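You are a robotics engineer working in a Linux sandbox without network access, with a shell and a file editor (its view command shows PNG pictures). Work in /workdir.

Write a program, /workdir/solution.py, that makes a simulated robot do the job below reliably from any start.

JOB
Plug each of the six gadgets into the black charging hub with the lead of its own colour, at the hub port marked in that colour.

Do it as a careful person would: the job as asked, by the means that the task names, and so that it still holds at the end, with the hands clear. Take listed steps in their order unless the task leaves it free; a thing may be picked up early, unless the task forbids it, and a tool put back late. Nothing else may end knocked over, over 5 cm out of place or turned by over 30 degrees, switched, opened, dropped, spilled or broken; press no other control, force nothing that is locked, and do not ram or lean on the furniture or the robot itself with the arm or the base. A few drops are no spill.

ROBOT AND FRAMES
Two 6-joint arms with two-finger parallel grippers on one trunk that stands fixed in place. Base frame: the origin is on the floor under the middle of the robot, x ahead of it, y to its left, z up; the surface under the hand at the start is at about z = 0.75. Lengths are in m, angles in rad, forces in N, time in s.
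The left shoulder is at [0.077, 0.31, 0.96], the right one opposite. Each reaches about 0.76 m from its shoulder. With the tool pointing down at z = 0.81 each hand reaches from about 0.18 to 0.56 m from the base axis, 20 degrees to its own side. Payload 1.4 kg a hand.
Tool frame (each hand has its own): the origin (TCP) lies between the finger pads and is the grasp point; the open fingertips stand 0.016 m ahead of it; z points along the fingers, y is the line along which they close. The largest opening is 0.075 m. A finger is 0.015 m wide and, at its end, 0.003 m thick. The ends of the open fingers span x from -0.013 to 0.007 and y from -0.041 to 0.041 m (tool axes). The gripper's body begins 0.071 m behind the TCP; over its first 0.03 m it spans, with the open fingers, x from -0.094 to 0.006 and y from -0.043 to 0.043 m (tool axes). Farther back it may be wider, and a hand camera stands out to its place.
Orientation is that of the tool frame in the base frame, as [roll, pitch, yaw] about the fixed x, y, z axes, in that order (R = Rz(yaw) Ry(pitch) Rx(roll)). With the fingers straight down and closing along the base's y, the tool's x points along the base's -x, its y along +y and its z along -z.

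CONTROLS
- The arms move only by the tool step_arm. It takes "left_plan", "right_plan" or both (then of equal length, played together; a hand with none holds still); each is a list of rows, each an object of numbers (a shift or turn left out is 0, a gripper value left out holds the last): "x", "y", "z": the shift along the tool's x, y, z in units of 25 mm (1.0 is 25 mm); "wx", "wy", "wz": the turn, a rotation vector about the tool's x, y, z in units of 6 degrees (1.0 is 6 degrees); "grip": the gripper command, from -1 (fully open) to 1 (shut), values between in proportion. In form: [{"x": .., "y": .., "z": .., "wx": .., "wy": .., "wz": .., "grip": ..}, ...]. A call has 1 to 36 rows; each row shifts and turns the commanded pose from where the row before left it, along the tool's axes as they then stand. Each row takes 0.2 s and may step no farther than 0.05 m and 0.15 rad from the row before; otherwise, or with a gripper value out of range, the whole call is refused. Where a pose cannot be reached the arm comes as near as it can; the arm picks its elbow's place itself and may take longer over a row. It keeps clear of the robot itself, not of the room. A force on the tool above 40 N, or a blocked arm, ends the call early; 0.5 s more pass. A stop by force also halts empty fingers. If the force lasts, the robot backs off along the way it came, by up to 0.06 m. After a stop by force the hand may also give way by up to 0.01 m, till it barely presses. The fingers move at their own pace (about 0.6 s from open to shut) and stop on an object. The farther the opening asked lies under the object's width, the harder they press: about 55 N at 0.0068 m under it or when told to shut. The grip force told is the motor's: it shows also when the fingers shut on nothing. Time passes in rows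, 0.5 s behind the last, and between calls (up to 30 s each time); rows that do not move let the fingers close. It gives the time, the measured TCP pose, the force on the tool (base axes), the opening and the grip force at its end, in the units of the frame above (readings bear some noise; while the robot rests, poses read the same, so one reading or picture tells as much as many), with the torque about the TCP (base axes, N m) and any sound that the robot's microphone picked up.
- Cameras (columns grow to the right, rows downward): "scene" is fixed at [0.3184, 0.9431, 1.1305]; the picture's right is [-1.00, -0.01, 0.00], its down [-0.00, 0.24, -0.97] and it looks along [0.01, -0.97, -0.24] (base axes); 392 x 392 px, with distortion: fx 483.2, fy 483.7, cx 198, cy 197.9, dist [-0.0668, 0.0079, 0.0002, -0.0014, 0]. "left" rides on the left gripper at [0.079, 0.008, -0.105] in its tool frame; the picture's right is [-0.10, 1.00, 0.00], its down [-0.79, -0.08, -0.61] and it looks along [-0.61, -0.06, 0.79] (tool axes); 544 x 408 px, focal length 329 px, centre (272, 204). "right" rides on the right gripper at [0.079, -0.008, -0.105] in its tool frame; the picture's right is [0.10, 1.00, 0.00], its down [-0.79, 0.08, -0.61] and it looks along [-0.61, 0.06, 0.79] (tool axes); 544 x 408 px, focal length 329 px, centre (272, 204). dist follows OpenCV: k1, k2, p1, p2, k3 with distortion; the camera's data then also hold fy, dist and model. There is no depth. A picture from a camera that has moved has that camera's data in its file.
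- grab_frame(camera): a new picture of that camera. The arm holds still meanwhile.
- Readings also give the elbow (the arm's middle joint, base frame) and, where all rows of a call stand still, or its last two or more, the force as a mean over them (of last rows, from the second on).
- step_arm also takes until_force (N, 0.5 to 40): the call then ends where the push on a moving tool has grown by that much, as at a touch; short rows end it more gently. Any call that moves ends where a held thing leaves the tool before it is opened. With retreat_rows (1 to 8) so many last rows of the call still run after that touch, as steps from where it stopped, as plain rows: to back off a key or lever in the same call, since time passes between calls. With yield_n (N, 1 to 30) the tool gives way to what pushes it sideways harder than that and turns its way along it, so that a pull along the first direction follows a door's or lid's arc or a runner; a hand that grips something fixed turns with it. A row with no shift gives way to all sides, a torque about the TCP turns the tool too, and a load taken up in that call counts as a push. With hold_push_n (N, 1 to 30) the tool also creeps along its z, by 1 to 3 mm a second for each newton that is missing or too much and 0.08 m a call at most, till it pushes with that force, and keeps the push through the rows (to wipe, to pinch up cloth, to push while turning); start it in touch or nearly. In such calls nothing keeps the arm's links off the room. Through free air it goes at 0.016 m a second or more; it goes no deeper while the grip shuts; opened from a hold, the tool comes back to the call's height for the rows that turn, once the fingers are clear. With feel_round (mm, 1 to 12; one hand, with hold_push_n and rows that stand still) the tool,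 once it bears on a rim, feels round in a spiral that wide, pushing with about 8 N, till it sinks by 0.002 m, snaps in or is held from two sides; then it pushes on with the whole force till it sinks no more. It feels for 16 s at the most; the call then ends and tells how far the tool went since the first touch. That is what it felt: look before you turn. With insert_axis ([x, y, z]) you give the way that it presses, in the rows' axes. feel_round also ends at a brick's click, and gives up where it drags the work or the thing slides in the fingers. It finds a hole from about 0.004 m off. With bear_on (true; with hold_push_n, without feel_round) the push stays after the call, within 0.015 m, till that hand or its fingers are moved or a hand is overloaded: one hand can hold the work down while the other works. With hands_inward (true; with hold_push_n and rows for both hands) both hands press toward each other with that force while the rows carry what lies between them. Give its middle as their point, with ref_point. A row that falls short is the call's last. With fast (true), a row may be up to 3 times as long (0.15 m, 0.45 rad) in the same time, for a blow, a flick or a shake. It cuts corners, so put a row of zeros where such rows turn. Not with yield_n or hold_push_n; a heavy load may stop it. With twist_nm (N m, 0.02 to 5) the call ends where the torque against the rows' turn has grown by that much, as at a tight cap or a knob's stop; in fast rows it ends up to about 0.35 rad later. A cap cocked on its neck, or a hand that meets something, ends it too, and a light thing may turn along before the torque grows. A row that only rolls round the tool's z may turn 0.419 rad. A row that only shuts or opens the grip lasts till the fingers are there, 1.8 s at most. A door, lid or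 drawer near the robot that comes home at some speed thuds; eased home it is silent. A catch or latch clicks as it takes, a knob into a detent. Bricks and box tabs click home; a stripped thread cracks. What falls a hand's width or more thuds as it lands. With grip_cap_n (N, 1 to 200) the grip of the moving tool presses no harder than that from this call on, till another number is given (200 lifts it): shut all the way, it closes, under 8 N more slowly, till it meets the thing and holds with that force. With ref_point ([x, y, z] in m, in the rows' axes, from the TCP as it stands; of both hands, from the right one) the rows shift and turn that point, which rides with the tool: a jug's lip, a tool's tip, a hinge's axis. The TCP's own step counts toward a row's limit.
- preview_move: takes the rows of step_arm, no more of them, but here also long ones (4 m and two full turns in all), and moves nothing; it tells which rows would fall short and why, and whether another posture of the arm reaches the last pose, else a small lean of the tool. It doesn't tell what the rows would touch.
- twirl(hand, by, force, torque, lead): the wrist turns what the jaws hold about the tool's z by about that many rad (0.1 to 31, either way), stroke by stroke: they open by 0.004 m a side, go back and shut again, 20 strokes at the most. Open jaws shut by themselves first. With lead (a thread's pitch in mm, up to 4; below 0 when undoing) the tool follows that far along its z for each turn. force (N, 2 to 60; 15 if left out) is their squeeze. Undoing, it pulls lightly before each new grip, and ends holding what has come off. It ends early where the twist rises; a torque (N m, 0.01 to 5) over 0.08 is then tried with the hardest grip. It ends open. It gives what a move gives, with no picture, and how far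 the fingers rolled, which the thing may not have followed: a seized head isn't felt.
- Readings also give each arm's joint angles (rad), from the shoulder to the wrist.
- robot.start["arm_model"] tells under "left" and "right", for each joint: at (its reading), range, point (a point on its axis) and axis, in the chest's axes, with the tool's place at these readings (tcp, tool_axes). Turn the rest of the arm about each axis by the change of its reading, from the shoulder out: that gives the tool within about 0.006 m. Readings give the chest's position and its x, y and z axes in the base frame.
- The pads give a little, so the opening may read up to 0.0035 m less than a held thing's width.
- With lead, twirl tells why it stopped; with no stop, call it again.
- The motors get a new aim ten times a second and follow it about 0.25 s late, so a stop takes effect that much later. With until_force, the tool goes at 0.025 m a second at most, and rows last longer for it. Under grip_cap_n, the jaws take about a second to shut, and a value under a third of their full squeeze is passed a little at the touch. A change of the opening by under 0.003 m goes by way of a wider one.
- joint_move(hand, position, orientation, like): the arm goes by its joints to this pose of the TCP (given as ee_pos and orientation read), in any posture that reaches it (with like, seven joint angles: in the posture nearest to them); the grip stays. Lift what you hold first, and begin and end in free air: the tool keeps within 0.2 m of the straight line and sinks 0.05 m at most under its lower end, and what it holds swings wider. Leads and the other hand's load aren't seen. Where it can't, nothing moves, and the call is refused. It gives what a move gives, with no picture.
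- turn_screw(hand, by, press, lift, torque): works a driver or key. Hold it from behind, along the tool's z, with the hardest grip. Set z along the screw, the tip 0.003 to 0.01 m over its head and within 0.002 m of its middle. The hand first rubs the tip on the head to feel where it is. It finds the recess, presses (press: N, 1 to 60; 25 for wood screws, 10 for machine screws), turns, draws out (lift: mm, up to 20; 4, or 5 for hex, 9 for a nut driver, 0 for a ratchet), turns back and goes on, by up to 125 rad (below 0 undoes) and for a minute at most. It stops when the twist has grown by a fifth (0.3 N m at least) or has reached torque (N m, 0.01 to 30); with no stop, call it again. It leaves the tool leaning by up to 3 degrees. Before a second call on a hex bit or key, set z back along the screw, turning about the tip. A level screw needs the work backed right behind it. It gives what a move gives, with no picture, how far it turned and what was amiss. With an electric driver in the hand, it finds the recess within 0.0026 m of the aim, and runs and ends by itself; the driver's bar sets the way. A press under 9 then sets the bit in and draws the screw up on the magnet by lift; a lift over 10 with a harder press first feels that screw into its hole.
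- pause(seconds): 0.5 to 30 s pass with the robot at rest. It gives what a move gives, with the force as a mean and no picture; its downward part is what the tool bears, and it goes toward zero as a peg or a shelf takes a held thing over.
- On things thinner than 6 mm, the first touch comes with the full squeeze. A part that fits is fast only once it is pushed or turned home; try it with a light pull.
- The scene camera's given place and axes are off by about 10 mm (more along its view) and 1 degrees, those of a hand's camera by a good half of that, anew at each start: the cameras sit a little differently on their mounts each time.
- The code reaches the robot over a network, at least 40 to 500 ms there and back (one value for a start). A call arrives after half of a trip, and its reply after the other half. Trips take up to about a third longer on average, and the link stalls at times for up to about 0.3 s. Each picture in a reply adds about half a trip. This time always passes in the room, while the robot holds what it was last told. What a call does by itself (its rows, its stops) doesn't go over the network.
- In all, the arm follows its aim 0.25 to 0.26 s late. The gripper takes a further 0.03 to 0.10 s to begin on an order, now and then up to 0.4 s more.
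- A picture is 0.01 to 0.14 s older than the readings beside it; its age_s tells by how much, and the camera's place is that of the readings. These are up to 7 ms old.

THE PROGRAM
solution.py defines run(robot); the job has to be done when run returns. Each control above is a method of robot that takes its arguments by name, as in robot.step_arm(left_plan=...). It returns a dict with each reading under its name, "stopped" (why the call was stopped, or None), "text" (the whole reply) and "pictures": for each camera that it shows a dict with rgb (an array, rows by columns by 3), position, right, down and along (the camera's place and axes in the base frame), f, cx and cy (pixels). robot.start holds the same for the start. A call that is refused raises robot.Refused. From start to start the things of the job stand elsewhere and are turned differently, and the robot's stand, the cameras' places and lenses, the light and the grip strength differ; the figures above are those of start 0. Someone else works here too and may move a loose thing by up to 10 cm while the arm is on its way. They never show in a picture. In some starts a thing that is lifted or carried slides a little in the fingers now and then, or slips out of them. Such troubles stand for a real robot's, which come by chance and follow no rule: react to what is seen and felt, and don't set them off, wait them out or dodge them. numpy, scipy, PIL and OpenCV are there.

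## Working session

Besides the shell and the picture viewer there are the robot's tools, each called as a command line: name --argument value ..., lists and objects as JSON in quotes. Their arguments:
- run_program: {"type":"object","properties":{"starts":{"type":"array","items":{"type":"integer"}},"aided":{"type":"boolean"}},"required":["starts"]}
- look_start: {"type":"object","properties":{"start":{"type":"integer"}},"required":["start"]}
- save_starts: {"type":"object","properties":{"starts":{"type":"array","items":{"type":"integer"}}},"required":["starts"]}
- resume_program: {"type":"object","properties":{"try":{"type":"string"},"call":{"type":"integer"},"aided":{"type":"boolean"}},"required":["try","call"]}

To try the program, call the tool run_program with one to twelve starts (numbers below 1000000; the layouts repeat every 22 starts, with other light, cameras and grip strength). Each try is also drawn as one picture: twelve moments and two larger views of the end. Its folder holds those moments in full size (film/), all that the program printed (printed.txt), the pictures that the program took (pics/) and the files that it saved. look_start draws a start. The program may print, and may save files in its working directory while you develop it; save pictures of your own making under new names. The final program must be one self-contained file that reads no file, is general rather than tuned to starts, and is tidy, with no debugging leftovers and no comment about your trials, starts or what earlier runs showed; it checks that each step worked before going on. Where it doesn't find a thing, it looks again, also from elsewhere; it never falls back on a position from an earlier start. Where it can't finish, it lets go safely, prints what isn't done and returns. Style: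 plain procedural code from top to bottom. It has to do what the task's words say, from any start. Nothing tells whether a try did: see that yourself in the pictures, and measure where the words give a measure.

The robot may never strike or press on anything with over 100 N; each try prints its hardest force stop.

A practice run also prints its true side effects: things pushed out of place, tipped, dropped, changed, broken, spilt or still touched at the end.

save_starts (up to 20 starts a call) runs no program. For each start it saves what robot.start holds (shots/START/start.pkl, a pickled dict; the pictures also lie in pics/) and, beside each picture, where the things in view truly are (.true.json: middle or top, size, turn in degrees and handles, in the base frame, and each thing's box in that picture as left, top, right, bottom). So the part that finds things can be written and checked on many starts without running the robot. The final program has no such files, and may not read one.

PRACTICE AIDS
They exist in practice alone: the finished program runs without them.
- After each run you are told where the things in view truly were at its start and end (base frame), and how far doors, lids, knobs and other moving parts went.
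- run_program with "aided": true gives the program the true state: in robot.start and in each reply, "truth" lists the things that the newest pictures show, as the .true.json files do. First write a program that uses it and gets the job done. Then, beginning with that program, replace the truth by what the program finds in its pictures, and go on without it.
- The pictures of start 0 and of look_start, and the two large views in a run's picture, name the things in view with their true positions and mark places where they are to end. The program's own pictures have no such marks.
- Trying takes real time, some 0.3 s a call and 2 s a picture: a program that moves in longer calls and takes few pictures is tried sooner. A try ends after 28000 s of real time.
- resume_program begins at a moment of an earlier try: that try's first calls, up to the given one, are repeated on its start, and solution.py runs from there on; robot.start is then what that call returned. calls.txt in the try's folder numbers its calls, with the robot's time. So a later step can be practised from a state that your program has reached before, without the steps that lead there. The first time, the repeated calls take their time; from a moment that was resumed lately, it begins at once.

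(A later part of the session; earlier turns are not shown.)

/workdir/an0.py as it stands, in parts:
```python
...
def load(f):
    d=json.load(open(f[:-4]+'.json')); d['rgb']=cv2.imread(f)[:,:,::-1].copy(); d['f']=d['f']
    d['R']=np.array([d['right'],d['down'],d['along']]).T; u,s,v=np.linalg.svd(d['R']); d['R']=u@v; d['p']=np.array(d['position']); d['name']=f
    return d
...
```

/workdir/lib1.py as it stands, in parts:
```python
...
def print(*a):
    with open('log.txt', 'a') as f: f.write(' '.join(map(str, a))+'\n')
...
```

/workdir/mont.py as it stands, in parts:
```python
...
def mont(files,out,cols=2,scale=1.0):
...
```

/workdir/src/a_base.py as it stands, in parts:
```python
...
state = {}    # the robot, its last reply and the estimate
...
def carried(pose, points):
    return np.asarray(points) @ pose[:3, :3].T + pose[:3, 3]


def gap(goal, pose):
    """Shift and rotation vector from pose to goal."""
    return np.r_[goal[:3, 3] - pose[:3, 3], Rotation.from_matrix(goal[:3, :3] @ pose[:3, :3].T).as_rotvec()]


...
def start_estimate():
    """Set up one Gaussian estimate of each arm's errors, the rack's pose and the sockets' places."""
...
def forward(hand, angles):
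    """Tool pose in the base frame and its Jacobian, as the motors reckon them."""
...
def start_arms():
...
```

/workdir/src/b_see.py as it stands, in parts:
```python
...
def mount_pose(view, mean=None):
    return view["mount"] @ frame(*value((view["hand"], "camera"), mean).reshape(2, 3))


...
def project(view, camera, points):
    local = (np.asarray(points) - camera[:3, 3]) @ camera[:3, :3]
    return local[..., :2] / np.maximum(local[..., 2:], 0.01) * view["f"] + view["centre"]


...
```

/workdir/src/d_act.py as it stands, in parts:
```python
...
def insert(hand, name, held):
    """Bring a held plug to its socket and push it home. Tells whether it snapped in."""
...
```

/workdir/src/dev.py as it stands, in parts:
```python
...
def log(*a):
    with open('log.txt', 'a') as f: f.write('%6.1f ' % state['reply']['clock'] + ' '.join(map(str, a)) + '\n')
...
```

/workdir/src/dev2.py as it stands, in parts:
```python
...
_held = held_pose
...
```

```bash
cd /workdir && cut -c1-260 runs/016_start5/log.txt
```

```text
  72.8 [10, 11, 16, 16, 10, 12, 9, 12, 13, 9, 8, 5]
  72.8 == Ps0 ['right', 'left'] call 46
  76.3  see 22 purple g 0.93 (-60.6 140.2 4.5 y0.0 p0.0 r0.0) true (-63.0 139.9 4 y-0 t90 h9) h 0.86 (-60.4 191.0 4.5 y0.0 p0.0 r0.0) true (-62.9 189.9 4 y-0 t90 h9)
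  78.8   innov 23 5 [ 0.   0.7 -0.4]
  78.8  see 23 purple g 0.92 (-60.2 140.2 4.5 y0.0 p0.0 r0.0) true (-63.0 139.9 4 y-0 t90 h9) h 0.84 (-59.4 191.2 4.5 y0.0 p0.0 r0.0) true (-62.9 189.9 4 y-0 t90 h9)
  83.5  held 24 0.81 w 0.0112 guess [6.7 4.5] fit [5.2 1.9] pitch -2.2 grasp [6.7 1.2 0.8] (-62.4 138.0 26.3 y0.3 p-1.9 r-0.3) true (-63.0 137.9 25 y-0 t89 h10)
  90.7   done (-99.1 0.9 4 y-12 t90 h9)
  90.7 == Pu55 ['left'] call 58
  93.2   innov 25 5 [ 0.1 -0.7  0.4]
  93.2  see 25 purple h 0.91 (-60.9 185.9 4.5 y21.4 p0.0 r0.0) true (-62.9 185.9 4 y21 t90 h9)
  95.7  see 26 purple h 0.90 (-59.8 187.6 4.5 y21.4 p0.0 r0.0) true (-62.9 185.9 4 y21 t90 h9)
 100.3  held 27 0.84 w 0.0147 guess [10.3  4.5] fit [8.2 1.5] pitch -1.7 grasp [10.3  0.   0.9] (-60.1 186.1 24.8 y21.5 p-1.6 r-0.0) true (-62.9 185.9 24 y21 t90 h10)
 107.2   done (-100.1 57.9 4 y-10 t90 h9)
 107.2 == Gu110 ['left'] call 70
 109.6  see 28 green h 0.85 (-60.2 250.1 4.5 y0.0 p0.0 r0.0) true (-62.9 249.9 4 y-0 t90 h9) g 0.81 (-60.3 300.8 4.5 y0.0 p0.0 r0.0) true (-62.8 299.9 4 y-0 t90 h9)
 112.1  see 29 green h 0.87 (-59.1 250.3 4.5 y1.3 p0.0 r0.0) true (-62.9 249.9 4 y-0 t90 h9) g 0.81 (-64.6 300.2 6.0 y0.0 p0.0 r57.3) true (-62.8 299.9 4 y-0 t90 h9)
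 116.9  held 30 0.84 w 0.0147 guess [6.7 4.5] fit [5.6 1.6] pitch -3.4 grasp [6.7 1.6 0.9] (-61.3 249.8 27.3 y1.2 p-3.0 r-0.3) true (-64.9 249.9 27 y1 t89 h10)
 123.8   done (-99.0 109.9 4 y-16 t90 h9)
 123.8 == Gs! ['left'] call 82
 126.2  see 31 green g 0.87 (-60.5 296.2 4.5 y21.4 p0.0 r0.0) true (-62.8 296.9 4 y22 t90 h9)
 128.8  see 32 green g 0.86 (-61.1 297.8 4.5 y22.3 p0.0 r0.0) true (-62.8 296.9 4 y22 t90 h9) g 0.86 (-60.8 297.8 4.5 y22.3 p0.0 r0.0) true (-62.8 296.9 4 y22 t90 h9)
 134.0  held 33 0.76 w 0.0112 guess [9.  4.5] fit [7.5 2.5] pitch -2.4 grasp [9.  1.7 0.7] (-61.8 296.0 26.4 y22.4 p-2.3 r0.0) true (-62.8 296.9 25 y22 t90 h9)
 136.7   innov 34 5 [ 0.3  1.1 -0.1]
 138.7  held 35 0.93 w 0.0112 guess [7.5 2.5] fit [7.7 3.1] pitch -0.9 grasp [9.  1.7 0.7] (-50.9 150.4 36.9 y-0.3 p1.3 r0.3) true (-52.0 150.9 34 y-0 t92 h11)
 141.7    near [-9.6  1.   0.3] (-24.0 150.8 37 y-0 t90 h9)
 144.2    near [-9.3 -0.5 -0.7] (-23.0 149.8 36 y-0 t90 h10)
 146.8    near [-10.3  -1.4   0.6] (-24.0 148.8 37 y-0 t90 h10)
 149.0    touch [-4.1  1.1  1. ] (-19.0 150.8 37 y-0 t90 h10) [-3.7, 0.8, 1.8]
 150.8    push 6 [-1.   0.5  1.4] (-17.0 150.8 37 y-0 t89 h10) [-9.1, 0.1, -0.3]
 152.4        ['heard: snap']
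 152.4    push 10 [5.  0.5 1.1] (-12.0 150.8 37 y-0 t91 h10) [-11.1, 1.1, 0.8]
 154.2    relax [ 2.3  1.6 -0. ] (-12.0 150.8 37 y-0 t91 h10) [-1.2, -0.2, 1.4]
 156.8   done (-12.0 150.8 37 y-0 t91 h10)
 156.8 == Bs220 ['left'] call 106
 159.0   innov 36 4 [-0.6 -0.8 -0.1]
 159.0  see 36 blue h 0.80 (-60.2 -80.8 4.5 y0.0 p0.0 r0.0) true (-63.2 -80.1 4 y-0 t90 h9) g 0.89 (-60.4 -29.9 4.5 y0.0 p0.0 r0.0) true (-62.2 -30.1 4 y-0 t90 h9)
 161.5  see 37 blue h 0.86 (-59.2 -81.7 4.5 y0.0 p0.0 r0.0) true (-63.2 -80.1 4 y-0 t90 h9) g 0.90 (-60.0 -30.3 4.5 y0.0 p0.0 r0.0) true (-62.2 -30.1 4 y-0 t90 h9)
 166.3  held 38 0.85 w 0.0112 guess [8.5 4.5] fit [7.3 2.5] pitch -1.7 grasp [ 8.5 -0.3  1. ] (-61.7 -31.6 25.4 y0.0 p-1.7 r-0.1) true (-63.2 -32.1 24 y-0 t89 h10)
 173.8   done (-97.9 221.9 5 y32 t86 h12)
 173.8 == Bu180 ['right', 'left'] call 118
 176.8  see 39 blue h 0.83 (-64.0 -63.2 4.5 y-48.4 p0.0 r0.0) true (-66.2 -63.1 4 y-48 t90 h9)
 180.1   innov 40 3 [0.9 0.4 0.7]
 180.1  see 40 blue h 0.87 (-64.5 -65.1 4.5 y-48.4 p0.0 r0.0) true (-66.2 -63.1 4 y-48 t90 h9)
 184.7  held 41 0.84 w 0.0147 guess [5.9 4.5] fit [4.6 2.5] pitch -2.9 grasp [ 5.9 -0.8  0.6] (-66.7 -62.2 25.9 y-48.5 p-3.0 r-0.0) true (-68.2 -61.1 25 y-49 t89 h9)
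 192.2   done (-103.9 188.9 7 y26 t86 h16)
 192.2 == Bs! ['left'] call 130
 194.1   innov 42 6 [-0.6 -0.7 -0.4]
 194.1  see 42 blue h 0.92 (-98.1 187.1 4.5 y27.9 p0.0 r0.0) true (-103.9 188.9 7 y26 t86 h16) g 0.90 (-99.5 220.1 4.5 y22.7 p0.0 r0.0) true (-102.9 219.9 5 y23 t89 h10)
 196.9  see 43 blue h 0.91 (-95.4 190.5 4.5 y27.9 p0.0 r0.0) true (-103.9 188.9 7 y26 t86 h16) g 0.89 (-98.8 222.8 4.5 y23.6 p0.0 r0.0) true (-102.9 219.9 5 y23 t89 h10)
 201.7  held 44 0.83 w 0.0112 guess [9.5 4.5] fit [7.4 2.2] pitch -2.2 grasp [ 9.5  0.2 -0.1] (-98.7 220.4 26.1 y23.7 p-2.1 r-0.2) true (-101.9 219.9 24 y24 t90 h9)
 206.0  held 46 0.94 w 0.0112 guess [7.4 2.2] fit [7.4 3.2] pitch -1.2 grasp [ 9.5  0.2 -0.1] (-53.1 299.2 37.5 y-0.1 p0.7 r0.1) true (-55.8 300.9 36 y-0 t92 h10)
 209.1    near [-11.1  -0.4   0.2] (-26.8 299.8 37 y-0 t91 h10)
 211.3    touch [-2.8 -0.  -0.3] (-18.8 299.8 37 y-0 t90 h9) [-4.1, -0.2, 0.7]
 213.1    push 6 [ 0.4 -0.1  0.1] (-16.8 299.8 37 y-0 t90 h10) [-7.8, 0.3, 1.1]
 214.7    push 10 [2.2 0.9 0.2] (-15.8 299.8 37 y-0 t91 h10) [-9.7, -0.5, 0.1]
 216.6        ['heard: snap', 'stopped in row 4 (left hand): the arm was blocked; the commanded pose is now the measured one']
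 216.6    push 12 [ 1.4  0.9 -0.4] (-13.8 299.8 37 y-0 t91 h10) [1.7, -0.2, -1.8]
 217.6    relax [ 1.5  0.7 -1. ] (-13.8 299.8 37 y-0 t91 h10) [-0.1, 0.2, -0.6]
 220.2   done (-13.8 299.8 37 y-0 t91 h10)
 220.2 == Bu262 ['left'] call 151
 222.4  see 47 blue h 0.80 (-77.7 186.7 4.5 y-26.6 p0.0 r0.0) true (-81.9 186.9 4 y-27 t90 h9)
 225.1  see 48 blue h 0.92 (-78.7 185.1 4.5 y-26.6 p0.0 r0.0) true (-81.9 186.9 4 y-27 t90 h9)
 229.7  held 49 0.87 w 0.0147 guess [3.2 4.5] fit [2.6 2.5] pitch -2.7 grasp [3.2 0.3 0.8] (-80.5 187.2 25.9 y-26.4 p-1.9 r0.2) true (-83.9 186.9 25 y-27 t89 h10)
 236.6   done (-86.9 249.9 4 y-14 t90 h9)
 236.6 == Rs-35 ['right'] call 163
 241.6  see 50 red h 0.89 (-60.1 -301.5 4.5 y0.0 p0.0 r0.0) true (-62.5 -300.1 4 y-0 t90 h9) g 0.95 (-59.8 -250.2 4.5 y0.0 p0.0 r0.0) true (-63.4 -250.1 4 y-0 t90 h9)
 244.0  see 51 red h 0.90 (-59.0 -300.6 4.5 y0.0 p0.0 r0.0) true (-62.5 -300.1 4 y-0 t90 h9) g 0.96 (-59.0 -248.8 4.5 y0.0 p0.0 r0.0) true (-63.4 -250.1 4 y-0 t90 h9)
 248.7  held 52 0.85 w 0.0112 guess [3.6 4.5] fit [-0.3  3.5] pitch -3.7 grasp [3.6 0.1 0.2] (-65.4 -248.7 28.5 y0.0 p-3.5 r0.0) true (-67.4 -247.1 26 y-0 t89 h10)
 256.0   done (-97.2 -34.1 4 y33 t90 h9)
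 256.0 == Ru-90 ['right'] call 176
 258.8  see 53 red h 0.91 (-61.1 -288.6 4.5 y-41.6 p0.0 r0.0) true (-64.4 -288.1 4 y-42 t90 h9)
 261.9  see 54 red h 0.91 (-61.5 -291.1 4.5 y-41.6 p0.0 r0.0) true (-64.4 -288.1 4 y-42 t90 h9)
 266.4  held 55 0.79 w 0.0147 guess [8.3 4.5] fit [5.2 2.6] pitch -5.1 grasp [ 8.3 -0.1  0.2] (-61.9 -288.4 26.2 y-41.8 p-4.8 r0.1) true (-62.4 -287.1 23 y-42 t89 h9)
 273.7   done (-98.2 -89.1 4 y12 t90 h9)
 273.7 == Rs! ['left'] call 188
 280.5   innov 56 5 [-0.6 -0.6 -0.1]
 280.5  see 56 red h 0.91 (-95.6 -90.7 4.5 y11.6 p0.0 r0.0) true (-98.2 -89.1 4 y12 t90 h9) g 0.95 (-101.4 -40.1 4.5 y23.6 p0.0 r0.0) true (-106.2 -40.1 4 y24 t90 h9)
 283.4  see 57 red h 0.94 (-94.5 -89.6 4.5 y11.6 p0.0 r0.0) true (-98.2 -89.1 4 y12 t90 h9) g 0.94 (-101.4 -38.0 4.5 y24.8 p0.0 r0.0) true (-106.2 -40.1 4 y24 t90 h9)
 288.2  held 58 0.87 w 0.0112 guess [9.  4.5] fit [6.6 1.9] pitch -2.2 grasp [ 9.  -0.1  0. ] (-102.4 -39.3 27.1 y25.1 p-2.0 r-0.0) true (-106.2 -41.1 25 y25 t90 h9)
 293.1  held 60 0.93 w 0.0112 guess [6.6 1.9] fit [6.5 2.3] pitch -1.3 grasp [ 9.  -0.1  0. ] (-52.1 224.0 35.5 y0.1 p0.6 r-0.0) true (-56.9 223.9 34 y-0 t92 h10)
 296.3    near [-8.1 -0.1  1. ] (-24.9 225.8 39 y-0 t91 h10)
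 298.9    near [-9.2 -0.2  0.9] (-25.9 224.8 38 y-0 t91 h10)
 301.4    near [-9.2 -1.1  0.2] (-25.9 223.8 38 y-0 t91 h10)
 303.6    touch [-2.4 -0.1  0.2] (-19.9 224.8 38 y-0 t90 h9) [-1.9, -0.2, -0.7]
 305.4    push 6 [ 0.5 -0.3 -0.2] (-17.9 224.8 37 y-0 t90 h10) [-7.2, 0.0, 1.0]
 307.0    push 10 [ 2.4 -0.1 -0.4] (-16.9 225.8 37 y-0 t91 h10) [-8.5, 0.3, 0.9]
 308.4    push 12 [3.5 0.  0.5] (-16.9 225.8 37 y-0 t90 h10) [-10.0, 0.7, -2.8]
 310.3        ['heard: snap', 'stopped in row 4 (left hand): the arm was blocked; the commanded pose is now the measured one']
 310.3    push 14 [ 1.   0.8 -1.2] (-14.9 225.8 37 y-0 t91 h10) [1.2, -0.3, -2.0]
 311.3    relax [ 1.1  0.7 -1.3] (-14.9 225.8 37 y-0 t91 h10) [0.3, -0.1, 0.9]
 313.7   done (-14.9 225.8 37 y-0 t91 h10)
 313.7 == Ru187 ['left'] call 215
 316.7   innov 61 7 [-1.3 -1.8  0.2]
 316.7  see 61 red h 0.91 (-85.2 -69.2 4.5 y-62.1 p0.0 r0.0) true (-89.2 -70.1 5 y-61 t89 h10)
 320.4   innov 62 3 [1.9 1.8 0.1]
 320.4  see 62 red h 0.86 (-87.4 -73.0 4.5 y-61.3 p0.0 r0.0) true (-89.2 -70.1 5 y-61 t89 h10)
 325.1  held 63 0.77 w 0.0147 guess [6.5 4.5] fit [4.6 1.9] pitch -3.7 grasp [ 6.5 -2.5  0.5] (-89.0 -68.3 23.8 y-61.4 p-3.8 r0.0) true (-91.2 -68.1 22 y-61 t89 h10)
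 333.1   done (-86.9 178.9 5 y-11 t86 h12)
 333.1 == Ws! ['right'] call 227
 338.5  see 64 white g 0.93 (-59.3 -190.1 4.5 y0.0 p0.0 r0.0) true - h 0.85 (-58.8 -138.5 4.5 y0.0 p0.0 r0.0) true -
 340.9   innov 65 3 [ 0.6 -0.8  0.5]
 340.9  see 65 white g 0.90 (-58.8 -189.5 4.5 y0.0 p0.0 r0.0) true - g 0.93 (-58.3 -136.3 4.5 y2.1 p0.0 r0.0) true -
 347.8   pick failed 0.0238
 349.6   innov 66 6 [-0.8  1.4 -0.3]
 349.6  see 66 white g 0.94 (-59.9 -191.3 4.5 y0.0 p0.0 r0.0) true - h 0.96 (-59.7 -133.7 4.5 y3.4 p0.0 r0.0) true -
 352.1   innov 67 3 [ 0.2 -1.1 -0.1]
 352.1  see 67 white g 0.91 (-58.9 -189.8 4.5 y0.0 p0.0 r0.0) true - g 0.92 (-58.3 -129.9 4.5 y5.2 p0.0 r0.0) true -
 359.0   pick failed 0.0238
```

```bash
cd /workdir && sed -n '/== Gs/,$p' runs/016_start18/log.txt | cut -c1-260
```

```text
 140.6 == Gs! ['left'] call 82
 143.6  see 31 green g 0.93 (-60.5 295.9 4.5 y21.4 p0.0 r0.0) true (-63.1 296.0 4 y22 t90 h9)
 146.5  see 32 green g 0.95 (-60.0 297.0 4.5 y21.4 p0.0 r0.0) true (-63.1 296.0 4 y22 t90 h9)
 151.9  held 33 0.90 w 0.0113 guess [8.7 4.5] fit [8.3 3.5] pitch -0.5 grasp [8.7 0.5 2.2] (-58.9 296.0 27.2 y21.4 p-0.3 r-0.2) true (-63.1 296.0 25 y22 t90 h9)
 157.2  held 35 0.82 w 0.0111 guess [8.3 3.5] fit [5.7 7.8] pitch 11.9 grasp [8.7 0.5 2.2] (-55.1 150.0 40.7 y-0.2 p12.4 r0.3) true (-56.0 151.0 35 y-0 t90 h10)
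 161.8    near [-8.1  0.7  1.2] (-22.0 151.7 33 y-0 t78 h18)
 164.7    near [-9.  -1.5  0.9] (-22.0 149.7 33 y-0 t78 h17)
 167.6    near [-10.2   0.3   0.1] (-24.0 150.8 32 y-0 t78 h17)
 169.9    touch [-5.7  0.9 -0.8] (-21.0 150.7 31 y-0 t76 h18) [-3.4, 0.0, 1.1]
 174.8    near [-10.5  -0.6   2. ] (-24.0 150.8 34 y-0 t78 h18)
 177.1    touch [-5.8  0.5  1. ] (-21.0 149.7 33 y-0 t76 h18) [-2.8, -0.4, 0.9]
 181.7    near [-9.  -0.9 -1.6] (-23.0 149.7 31 y-0 t78 h18)
 184.6    near [-10.1  -0.2  -0.2] (-24.0 150.8 32 y-0 t78 h18)
 187.5    near [-9.8  0.3 -1.2] (-24.0 150.8 31 y-0 t78 h18)
 190.0    touch [-5.7  0.7 -0.8] (-21.0 150.7 31 y-0 t77 h18) [-3.8, -0.6, 1.2]
 194.9    near [-9.4  0.8 -0.8] (-23.0 151.7 32 y-0 t78 h17)
 197.9    near [-9.1  2.  -0.3] (-23.0 152.7 32 y-0 t78 h18)
 200.2    touch [-5.7  2.7 -0.5] (-21.0 152.7 31 y-0 t76 h19) [-4.2, -0.5, -0.3]
 204.9    near [-9.7 -2.3  1.1] (-23.1 147.7 33 y-0 t78 h17)
 207.8    near [-9.8 -1.2  0. ] (-24.1 148.8 32 y-0 t78 h18)
 210.2    touch [-5.7 -0.6 -0.4] (-21.0 149.7 31 y-0 t76 h19) [-0.7, -1.3, -0.9]
 215.0    near [-10.3  -0.2   3.7] (-24.0 150.8 36 y-0 t78 h17)
 217.3    touch [-5.7  1.2  2.5] (-21.0 150.7 34 y-0 t76 h19) [-3.8, 0.7, 0.5]
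 222.2    near [-11.5   0.2  -2.3] (-25.0 150.8 30 y-0 t77 h18)
 224.5    touch [-9.9  1.  -1.5] (-25.0 150.8 31 y-0 t76 h19) [-2.6, -0.1, 3.5]
```

```bash
cd /workdir && cat mont.py; ls runs/016_start18 | head -40; python3 - <<'E'
import cv2,numpy as np
fs=['runs/016_start18/d035_held.jpg','runs/016_start5/d046_held.jpg','runs/016_start5/d065_white.jpg','runs/016_start5/d061_red.jpg']
ims=[cv2.resize(cv2.imread(f),None,fx=0.65,fy=0.65,interpolation=cv2.INTER_AREA) for f in fs]
cv2.imwrite('v/a.png',np.vstack([np.hstack(ims[:2]),np.hstack(ims[2:])]))
E
```

```text
import sys,cv2,numpy as np
def mont(files,out,cols=2,scale=1.0):
    ims=[cv2.imread(f) if isinstance(f,str) else f for f in files]
    ims=[cv2.resize(i,None,fx=scale,fy=scale,interpolation=cv2.INTER_CUBIC if scale>1 else cv2.INTER_AREA) for i in ims]
    h=max(i.shape[0] for i in ims);w=max(i.shape[1] for i in ims)
    rows=(len(ims)+cols-1)//cols
    M=np.zeros((rows*h,cols*w,3),np.uint8)
    for k,i in enumerate(ims):
        M[k//cols*h:k//cols*h+i.shape[0],k%cols*w:k%cols*w+i.shape[1]]=i
    cv2.imwrite(out,M)
if __name__=='__main__':
    mont(sys.argv[4:],sys.argv[1],int(sys.argv[2]),float(sys.argv[3]))
calls.txt
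d022_purple.jpg
d023_purple.jpg
d024_held.jpg
d025_purple.jpg
d026_purple.jpg
d027_held.jpg
d028_green.jpg
d029_green.jpg
d030_held.jpg
d031_green.jpg
d032_green.jpg
d033_held.jpg
d035_held.jpg
film
film.png
log.pkl
log.txt
pics
printed.txt
solution.py
```

View /workdir/v/a.png

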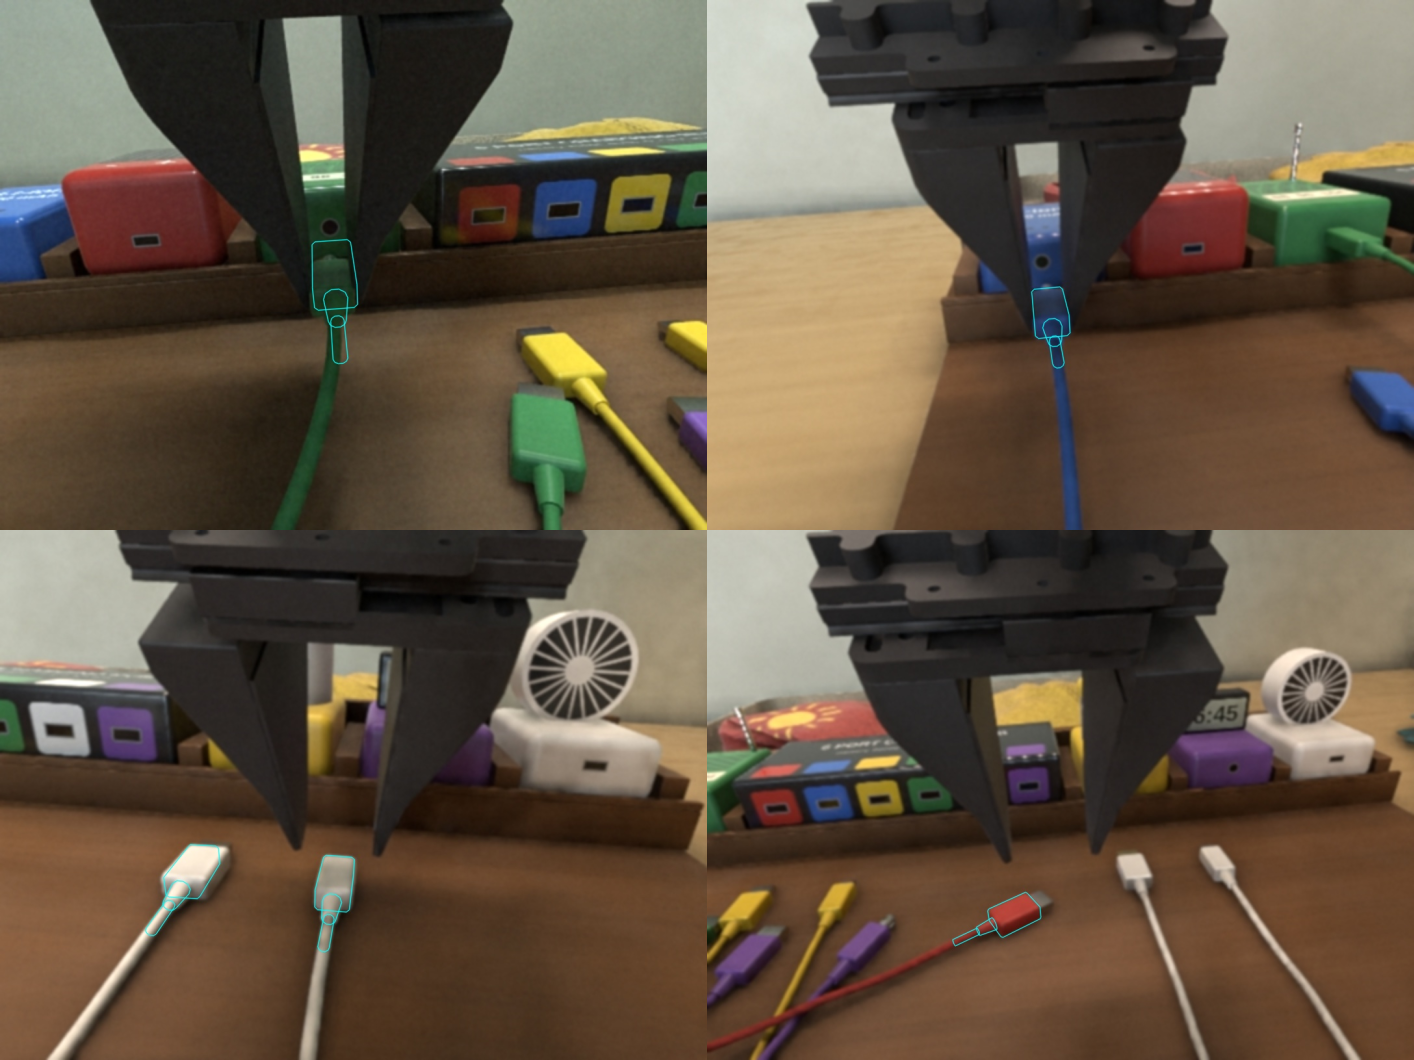

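```bash
cd /workdir && ls runs/016_start18/pics | head -5; ls runs/016_start18/pics | wc -l; cat > off.py <<'E'
"""offline helpers: rebuild views from a run's log.pkl"""
import pickle,glob,json,cv2,numpy as np,types,os
def load_src(files=('a_base','b_see','c_plug')):
    S=types.ModuleType('S'); exec('\n'.join(open('/workdir/src/%s.py'%f).read() for f in files),S.__dict__); return S
def open_run(S,run):
    L=pickle.load(open(run+'/log.pkl','rb'))
    S.state['robot']=types.SimpleNamespace(start=L['start']); S.start_arms(); S.start_estimate(); S.state['mean']=L['mean']; S.state['cov']=L['cov']
    fs=sorted(f for f in glob.glob(run+'/pics/*.png') if not os.path.basename(f).startswith('000'))
    fs=[f for f in fs]
    L['files']=fs
    return L
def view(S,L,n):
    v=dict(L['views'][n]); rgb=cv2.imread(L['files'][n])[:,:,::-1]
    v['rgb']=cv2.GaussianBlur(np.asarray(rgb,np.float32)/255,(0,0),0.7); S.state['mean']=v['mean']; return v
E
python3 - <<'E'
import sys; sys.path.insert(0,'/workdir')
from off import *; from mont import mont
S=load_src(); ims=[]
for r in ('0','5','18'):
    run='/workdir/runs/016_start'+r; L=open_run(S,run); print(len(L['files']),len(L['views']))
    for f in sorted(glob.glob(run+'/d*_held.jpg'))[-8:]:
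        n=int(os.path.basename(f)[1:4]); v=view(S,L,n)
        c=S.project(v,S.mount_pose(v),np.array([0.007,0,0.003])).astype(int)
        im=v['rgb'][c[1]-45:c[1]+55,c[0]-35:c[0]+35][::-1,::-1,::-1]
        im=np.clip(im/np.percentile(im,99),0,1)
        ims.append((im*255).astype(np.uint8))
mont(ims,'/workdir/v/a.png',7,3)
E
```

```text
000_left.json
000_left.png
000_right.json
000_right.png
000_scene.json
78
47 47
68 68
36 36
```

View /workdir/v/a.png

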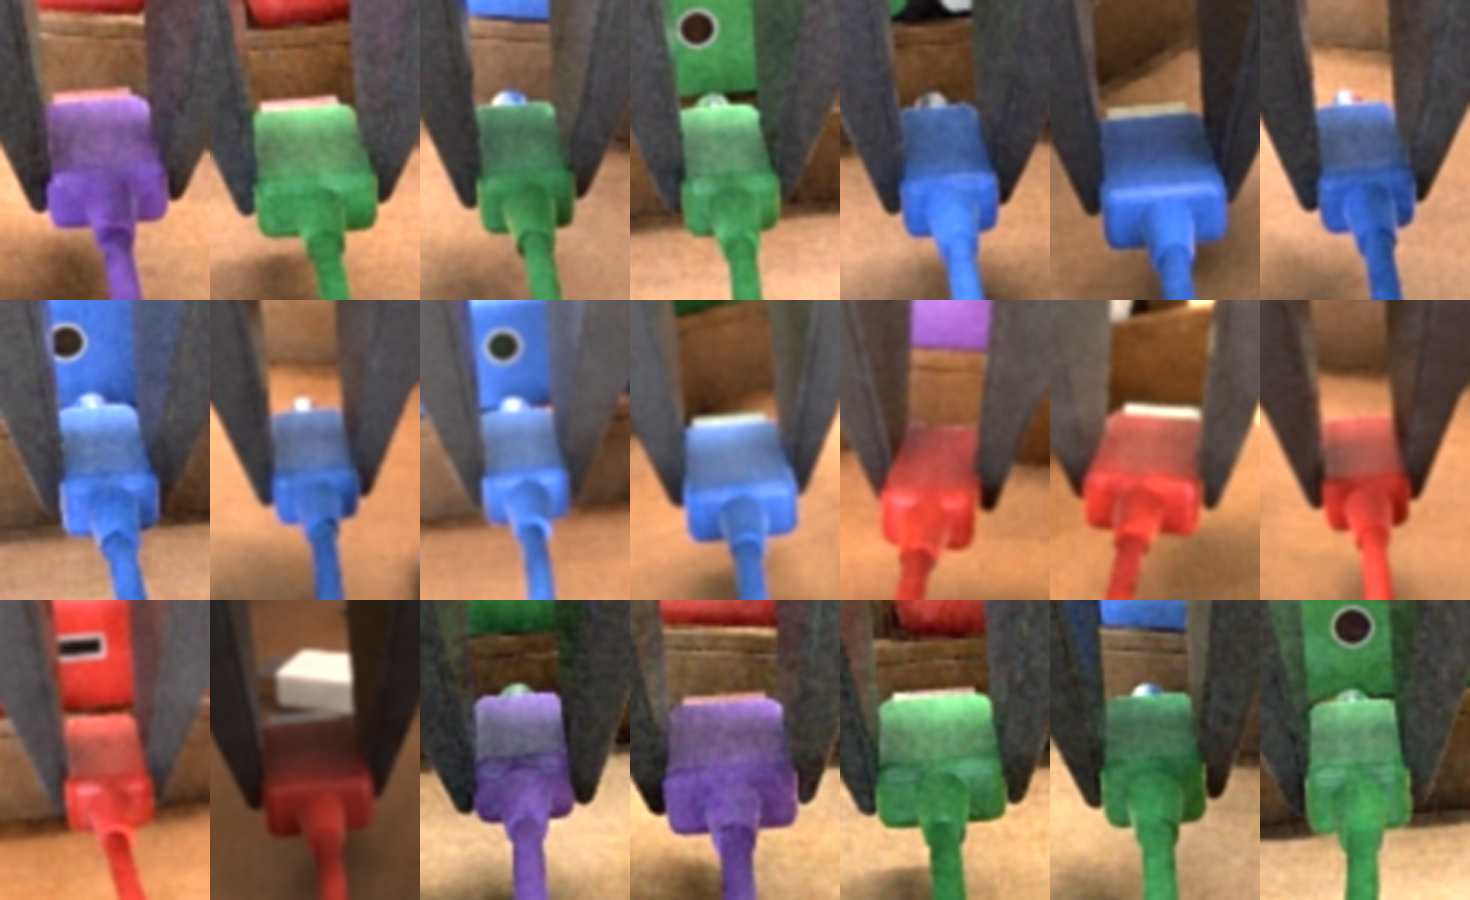

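```bash
cd /workdir && sed -n '/== Gs/,/== Bs220/p' runs/016_start0/log.txt | cut -c1-200; python3 - <<'E'
import sys; sys.path.insert(0,'/workdir')
from off import *
np.set_printoptions(precision=1,suppress=True,linewidth=200)
S=load_src()
for r in ('0','5'):
    L=open_run(S,'/workdir/runs/016_start'+r)
    for m in L['moves']:
        g=S.gap(S.forward(m['hand'],m['aim'])[0],S.forward(m['hand'],m['q'])[0])
        if np.linalg.norm(g[:3])>0.015: print(r,m['tag'],m['t'],m['ok'],round(np.linalg.norm(g[:3])*1e3,1),g*1e3,(m['aim']-m['q'])*1e3,m['F'])
E
```

```text
 137.4 == Gs! ['left'] call 82
 140.2   innov 31 3 [ 0.2 -0.7  0.3]
 140.2  see 31 green g 0.93 (-60.3 295.2 4.5 y21.4 p0.0 r0.0) true (-63.9 296.0 4 y22 t90 h9)
 143.1   innov 32 1 [-0.5 -0.3 -0.5]
 143.1  see 32 green g 0.90 (-59.9 297.0 4.5 y21.4 p0.0 r0.0) true (-63.9 296.0 4 y22 t90 h9)
 148.2  held 33 0.79 w 0.0112 guess [7.6 4.5] fit [7.  2.5] pitch -2.0 grasp [7.6 1.5 0.6] (-59.7 295.3 26.0 y21.6 p-1.8 r-0.2) true (-62.9 295.0 24 y22 t90 h9)
 151.3   innov 34 5 [0.6 0.8 0.4]
 153.4  held 35 0.83 w 0.0112 guess [7.  2.5] fit [8.3 1.6] pitch -1.3 grasp [7.6 1.5 0.6] (-50.3 148.5 35.0 y-0.2 p0.6 r-0.0) true (-54.1 148.9 34 y1 t91 h10)
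 156.8    near [-9.5  0.5  0.9] (-26.0 150.7 39 y-0 t91 h10)
 159.6    near [-10.8   0.4   0.1] (-27.0 149.7 38 y1 t91 h10)
 161.8    touch [-2.4  0.4 -0.8] (-20.0 149.7 37 y-0 t90 h9) [-2.0, 0.4, 1.0]
 163.7    push 6 [ 1.3  1.  -0.6] (-17.0 149.6 37 y-0 t90 h10) [-7.0, -0.1, -0.8]
 165.4    push 10 [3.1 1.4 0. ] (-16.0 149.6 37 y1 t90 h10) [-9.1, 1.1, -0.7]
 167.4        ['stopped in row 4 (left hand): the arm was blocked; the commanded pose is now the measured one']
 167.4    push 12 [ 0.6  1.8 -1.7] (-16.0 149.6 37 y1 t90 h10) [0.1, -1.2, 2.2]
 168.5    relax [ 0.8  1.5 -1.5] (-16.0 149.6 37 y1 t91 h10) [0.7, -0.3, 0.8]
 172.6    near [-9.1 -0.2  2.6] (-26.0 149.7 41 y1 t91 h10)
 175.4    near [-9.1 -0.5  2.5] (-26.1 148.7 41 y1 t91 h10)
 178.2    near [-10.9  -0.3   3.2] (-27.0 149.7 41 y1 t91 h10)
 180.3    touch [-0.   0.2 -0.6] (-17.0 149.6 37 y-0 t91 h9) [-1.7, 0.1, -1.2]
 182.1    push 6 [ 1.6  0.7 -0.5] (-17.0 149.6 37 y-0 t90 h10) [-6.4, 0.6, 1.7]
 184.0    push 10 [3.  0.6 1.2] (-17.0 149.6 38 y1 t90 h9) [-7.0, -0.2, -2.3]
 185.3    push 12 [ 4.   1.7 -0.3] (-16.0 149.6 37 y-0 t91 h10) [-11.0, 1.4, -1.4]
 187.3        ['heard: snap', 'stopped in row 4 (left hand): the arm was blocked; the commanded pose is now the measured one']
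 187.3    push 14 [3.  1.7 0.5] (-14.0 149.6 39 y-0 t91 h10) [0.4, 0.7, -0.9]
 188.4    relax [ 2.4  2.1 -1.5] (-14.0 150.6 37 y1 t91 h10) [2.1, -1.0, 0.3]
 191.1   done (-14.0 150.6 37 y1 t91 h10)
 191.1 == Bs220 ['left'] call 118
0 Gs! 161.8 True 17.7 [ 16.   -1.9   7.2 -12.8 -55.9   6. ] [ -6.7   4.7 -17.3 -45.3   9.8  -6.8] [-2.0, 0.4, 1.0]
0 Gs! 163.7 True 50.2 [  43.1   -4.2   25.5  -39.  -165.6   36.7] [ -15.7    2.8  -40.9 -129.3   38.8   -1.1] [-7.0, -0.1, -0.8]
0 Gs! 165.4 True 76.1 [  61.1  -10.2   44.3  -71.8 -259.3   49.7] [ -14.7  -11.   -45.7 -208.2   54.4    3.1] [-9.1, 1.1, -0.7]
0 Gs! 167.4 False 95.6 [  73.3  -11.3   60.3  -98.1 -324.8   59.8] [ -20.9  -29.   -44.1 -262.5   59.     2.7] [0.1, -1.2, 2.2]
0 Gs! 182.1 True 41.5 [  35.4   -6.4   20.6  -44.8 -132.2   23.7] [ -12.5    2.7  -36.1 -105.    17.8    1.7] [-6.4, 0.6, 1.7]
0 Gs! 184.0 True 74.8 [  56.8  -11.3   47.4  -71.1 -243.5   36.8] [ -12.2  -23.7  -47.2 -180.7   43.3   -1.8] [-7.0, -0.2, -2.3]
0 Gs! 185.3 True 85.6 [  64.1  -12.9   55.3  -83.2 -275.8   41.3] [ -14.3  -24.9  -56.5 -205.    46.8   -2.8] [-11.0, 1.4, -1.4]
0 Gs! 187.3 False 104.5 [  78.2  -14.4   67.9 -108.9 -340.2   62.1] [ -19.6  -27.1  -66.8 -258.9   58.6    6.9] [0.4, 0.7, -0.9]
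0 Bs220 198.9 True 16.6 [ -8.7   1.6 -14.1   8.3  26.2  -8.4] [  5.8  15.   24.2 -14.2 -13.6   2.7] [-2.2, 1.1, 4.6]
0 Bs220 200.0 True 17.1 [ -9.6   1.8 -14.1   8.8  33.2  -7.4] [  5.3  16.2  19.6  -4.7 -17.8   5.2] [-2.2, -0.6, 5.4]
0 Bs220 208.7 True 15.9 [-11.6   3.  -10.4  13.5  50.2  -9.7] [-0.1 19.4  6.8 24.2 -9.  -6.2] [-0.6, -0.5, 3.0]
0 Bu180 219.9 True 17.8 [-11.7   1.3 -13.3  13.4  35.4 -13.8] [  8.5  14.4  18.    2.  -16.4   3.4] [-1.3, 1.3, 2.9]
0 Bu180 221.0 True 17.2 [-10.9   3.2 -12.8  16.1  35.3 -12.8] [  5.4  11.8  20.2   4.2 -15.8   0.7] [-0.5, 0.4, 3.3]
0 Bu180 228.1 True 16.0 [-10.9   3.  -11.4  11.3  42.4  -4.9] [ 1.8 20.6 12.  10.9 -9.5  2.2] [-2.6, 1.4, 6.2]
0 Bu180 229.2 True 15.4 [-11.2   3.1 -10.2  11.3  42.4  -4.9] [ 1.9 15.8 12.5 15.3 -9.4  2.3] [-1.2, 0.3, 4.6]
0 Bs! 259.5 True 19.8 [ 19.6  -2.   -1.8  -2.2 -64.2  -5.6] [  2.4  20.2 -19.2 -65.5   0.8  -3.6] [-4.8, -0.1, 2.2]
0 Bs! 266.6 True 25.5 [ 25.5  -1.1   1.1  -3.  -92.4 -10.5] [ -0.1  12.2 -15.7 -89.6  -0.4 -10.9] [-2.1, 0.3, 2.2]
0 Bs! 279.3 True 21.7 [ 21.2  -1.1  -4.5   4.1 -70.6  -8.2] [  2.7  25.8 -15.9 -80.7   6.5  -7.8] [-4.6, -0.4, 3.7]
0 Bs! 292.0 True 21.1 [ 20.9  -0.3  -2.7  -2.  -71.   -9.6] [ -1.5  20.4 -15.  -77.1  -1.2 -11.2] [-6.4, -0.1, 3.1]
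0 Bs! 304.6 True 21.9 [ 21.7   0.1  -2.3   0.  -75.9  -5.5] [ -1.6  19.  -13.3 -82.1   2.6  -8.2] [-3.6, -0.6, 4.9]
0 Bs! 311.5 True 20.6 [ 20.4  -2.6   1.  -10.7 -69.3 -11.2] [  0.3  13.3 -19.5 -64.3  -9.4  -8.5] [-3.8, -0.9, 0.4]
0 Bs! 324.2 True 28.4 [ 28.   -2.    4.5  -2.7 -97.7  -8.6] [  1.8  11.  -27.8 -81.4   1.2  -7.5] [-3.4, 0.3, 0.5]
5 Gs! 149.0 True 18.3 [ 17.1  -2.9   5.6 -19.4 -61.8  13.6] [ -6.8   4.9 -11.8 -56.9  10.5   2.3] [-3.7, 0.8, 1.8]
5 Gs! 150.8 True 52.5 [  46.5   -4.3   23.9  -46.  -185.2   38. ] [ -19.9   -7.7  -21.  -159.3   38.9   -1.9] [-9.1, 0.1, -0.3]
5 Gs! 152.4 True 71.7 [  60.8   -6.1   37.6  -60.8 -254.    54.9] [ -21.2  -15.8  -27.8 -212.8   58.9    1.2] [-11.1, 1.1, 0.8]
5 Bs! 211.3 True 19.0 [ 17.3   0.    7.9 -10.8 -70.7   0. ] [ -5.8  -2.6  -6.7 -61.7  -9.9  -1. ] [-4.1, -0.2, 0.7]
5 Bs! 213.1 True 55.9 [  48.8   -0.3   27.4   -8.5 -201.2    2.8] [  -4.1   -8.3  -27.3 -165.8   -1.6   -0.5] [-7.8, 0.3, 1.1]
5 Bs! 214.7 True 82.9 [  68.8   -0.9   46.2   -6.4 -298.3    5. ] [  -1.8  -20.6  -36.5 -241.2    6.7   -1. ] [-9.7, -0.5, 0.1]
5 Bs! 216.6 False 105.2 [  84.9   -3.    62.   -20.5 -374.     6. ] [  -2.4  -30.6  -48.7 -295.1   -1.6    5.9] [1.7, -0.2, -1.8]
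5 Bu262 228.1 True 15.1 [-10.4   4.4 -10.   17.8  42.5  -2. ] [-1.  21.8  7.1 17.4  0.6 -3.7] [-2.1, 0.6, 5.5]
5 Rs! 305.4 True 49.9 [  43.2   -3.2   24.7  -23.3 -169.3   20.3] [  -8.9   -6.9  -33.7 -129.3   21.5   -0.1] [-7.2, 0.0, 1.0]
5 Rs! 307.0 True 76.7 [  63.    -5.1   43.3  -38.4 -262.7   33.9] [ -10.6  -20.5  -44.2 -199.1   34.2    4. ] [-8.5, 0.3, 0.9]
5 Rs! 308.4 True 96.5 [  77.2   -8.5   57.3  -50.6 -326.7   35.5] [  -8.7  -26.3  -59.3 -243.2   39.2    3.7] [-10.0, 0.7, -2.8]
5 Rs! 310.3 False 113.5 [  88.6   -9.3   70.4  -64.3 -389.1   46. ] [ -11.1  -38.5  -59.9 -293.7   45.6    7.9] [1.2, -0.3, -2.0]
5 Ru187 322.6 True 17.4 [-11.2   4.6 -12.5  22.9  37.9  -4.7] [  6.4  17.8  12.7  10.9 -10.6   7.2] [-0.7, 0.7, 3.4]
5 Ru187 323.6 True 17.5 [-10.8   6.  -12.4  24.2  35.6  -3.3] [ 4.7 14.6 18.3  8.  -8.4  5.8] [-2.0, 1.1, 2.2]
5 Ws! 343.9 True 15.6 [-11.   -1.5 -10.9  -4.1  35.6   8.9] [  4.1  17.2  19.6  -3.  -14.1   1.9] [-1.3, -0.1, 5.7]
5 Ws! 344.9 True 15.6 [-11.1  -1.6 -10.8  -4.1  35.6   8.9] [  4.   16.6  20.1  -3.  -14.1   1.7] [-1.9, -1.8, 6.8]
5 Ws! 346.2 True 15.8 [-11.4  -1.7 -10.8  -4.1  35.6   8.9] [  4.2  15.7  21.5  -3.5 -14.    1.9] [-2.2, -0.9, 6.3]
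5 Ws! 357.4 True 15.4 [-10.9  -0.2 -11.    0.4  36.8  10.2] [  4.9  18.3  17.3  -2.6 -18.6   3.8] [-0.3, -1.1, 3.2]
```

```bash
cd /workdir && python3 - <<'E'
import sys; sys.path.insert(0,'/workdir')
from off import *
np.set_printoptions(precision=1,suppress=True,linewidth=200)
S=load_src()
L=open_run(S,'/workdir/runs/016_start5')
Bi=np.linalg.inv(L['B']); last={}
for v in L['views']:
    for t in v['reply'].get('truth') or []:
        if 'plug' in t['name'] or 'lead' in t['name']: continue
        p=S.carried(Bi,t.get('centre',t.get('top')))*1e3
        if t['name'] not in last or np.abs(p-last[t['name']]).max()>0.5:
            print(v['n'],v['tag'],t['name'],p,t.get('yaw'), t.get('size') if t['name'] not in last else ''); last[t['name']]=p
E
```

```text
(no output)
```

```bash
cd /workdir && cat > e2.py <<'E'
import sys; sys.path.insert(0,'/workdir')
from off import *
np.set_printoptions(precision=1,suppress=True,linewidth=200)
S=load_src()
for run in sys.argv[1:]:
    L=open_run(S,run)
    for h in ('left','right'):
        M=[m for m in L['moves'] if m['hand']==h and m['ok'] and m['pose'][2,3]>0.012 and m['pose'][0,3]<-0.03 and m['pose'][2,3]<0.15]
        if len(M)<25: continue
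        lag=np.array([m['aim']-m['q'] for m in M])*1e3; dq=np.array([m['q']-m['q0'] for m in M])*1e3
        Jz=np.array([S.forward(h,m['q'])[1][2] for m in M]); n=np.array([m['n'] for m in M])
        print(run,h,len(M))
        for j in range(6):
            k=(abs(dq[:,j])>6)&(n==1); s=np.sign(dq[k,j]); out=[]
            for A in (np.c_[np.ones(k.sum()),s],np.c_[np.ones(k.sum()),s,(Jz[k,j]-Jz[k,j].mean())*10,s*(Jz[k,j]-Jz[k,j].mean())*10]):
                c=np.linalg.lstsq(A,lag[k,j],rcond=1e-4)[0]; out+=[c,round((lag[k,j]-A@c).std(),1)]
            print('  j',j,k.sum(),*out)
E
python3 e2.py runs/016_start0 runs/016_start5 runs/016_start18
```

```text
runs/016_start0 left 83
  j 0 43 [2.  2.8] 2.0 [2.  2.8 0.  0. ] 2.0
  j 1 61 [3.3 8.3] 4.9 [3.5 8.6 4.5 1. ] 4.8
  j 2 58 [-4.4  4.5] 6.4 [ -4.4   4.7 -14.9   0.5] 5.2
  j 3 61 [12.8 -0.6] 10.8 [12.6 -0.4 10.7 -7.1] 10.4
  j 4 32 [-3.   3.4] 4.7 [-3.2  3.5 -9.1 11.5] 4.3
  j 5 35 [-2.8  3.2] 4.0 [ -2.8   3.1 204.2 187.2] 3.5
runs/016_start5 left 68
  j 0 30 [1.5 2.3] 2.1 [1.5 2.3 0.  0. ] 2.1
  j 1 40 [-4.4  7.4] 4.9 [-4.6  7.7  2.1 -1.8] 4.5
  j 2 38 [1.  0.7] 7.1 [1.1 0.8 1.8 0.6] 7.1
  j 3 40 [5.9 1.7] 12.6 [  6.6   1.   15.5 -23.5] 12.1
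  j 4 27 [-4.2  2.3] 6.0 [ -4.2   2.4 -12.2   2.9] 5.7
  j 5 32 [1.6 2.5] 3.3 [ 1.7  2.5 21.8 27.7] 3.3
runs/016_start5 right 25
  j 0 14 [-1.2  2.4] 2.0 [-1.2  2.4  0.   0. ] 2.0
  j 1 18 [-1.   7.2] 5.1 [-1.6  7.4  3.3 -6.6] 4.7
  j 2 16 [-2.4  2.5] 5.0 [-2.7  2.6  3.8 -5.6] 4.6
  j 3 18 [2.5 4.4] 4.9 [  3.    3.9  10.6 -10.1] 4.6
  j 4 15 [-4.3  3.8] 5.2 [ -4.7   4.3 -17.9  11.1] 4.3
  j 5 13 [-3.8  3.9] 3.1 [-3.8  3.8 18.2 -5.2] 3.1
runs/016_start18 left 51
  j 0 35 [-0.3  2.1] 1.8 [-0.3  2.1  0.   0. ] 1.8
  j 1 39 [-1.7  6.9] 3.3 [-1.7  7.2  2.5 -0.8] 3.2
  j 2 39 [-2.1  3.8] 4.3 [-2.1  3.8  2.3  3.1] 4.2
  j 3 38 [2.4 4.9] 4.5 [2.5 4.9 0.1 3.8] 4.4
  j 4 26 [-1.6  3.3] 2.3 [-1.5  3.2  8.1 -9.5] 2.0
  j 5 36 [3.2 3. ] 2.8 [  3.3   2.8 160.9 -60.2] 2.6
```

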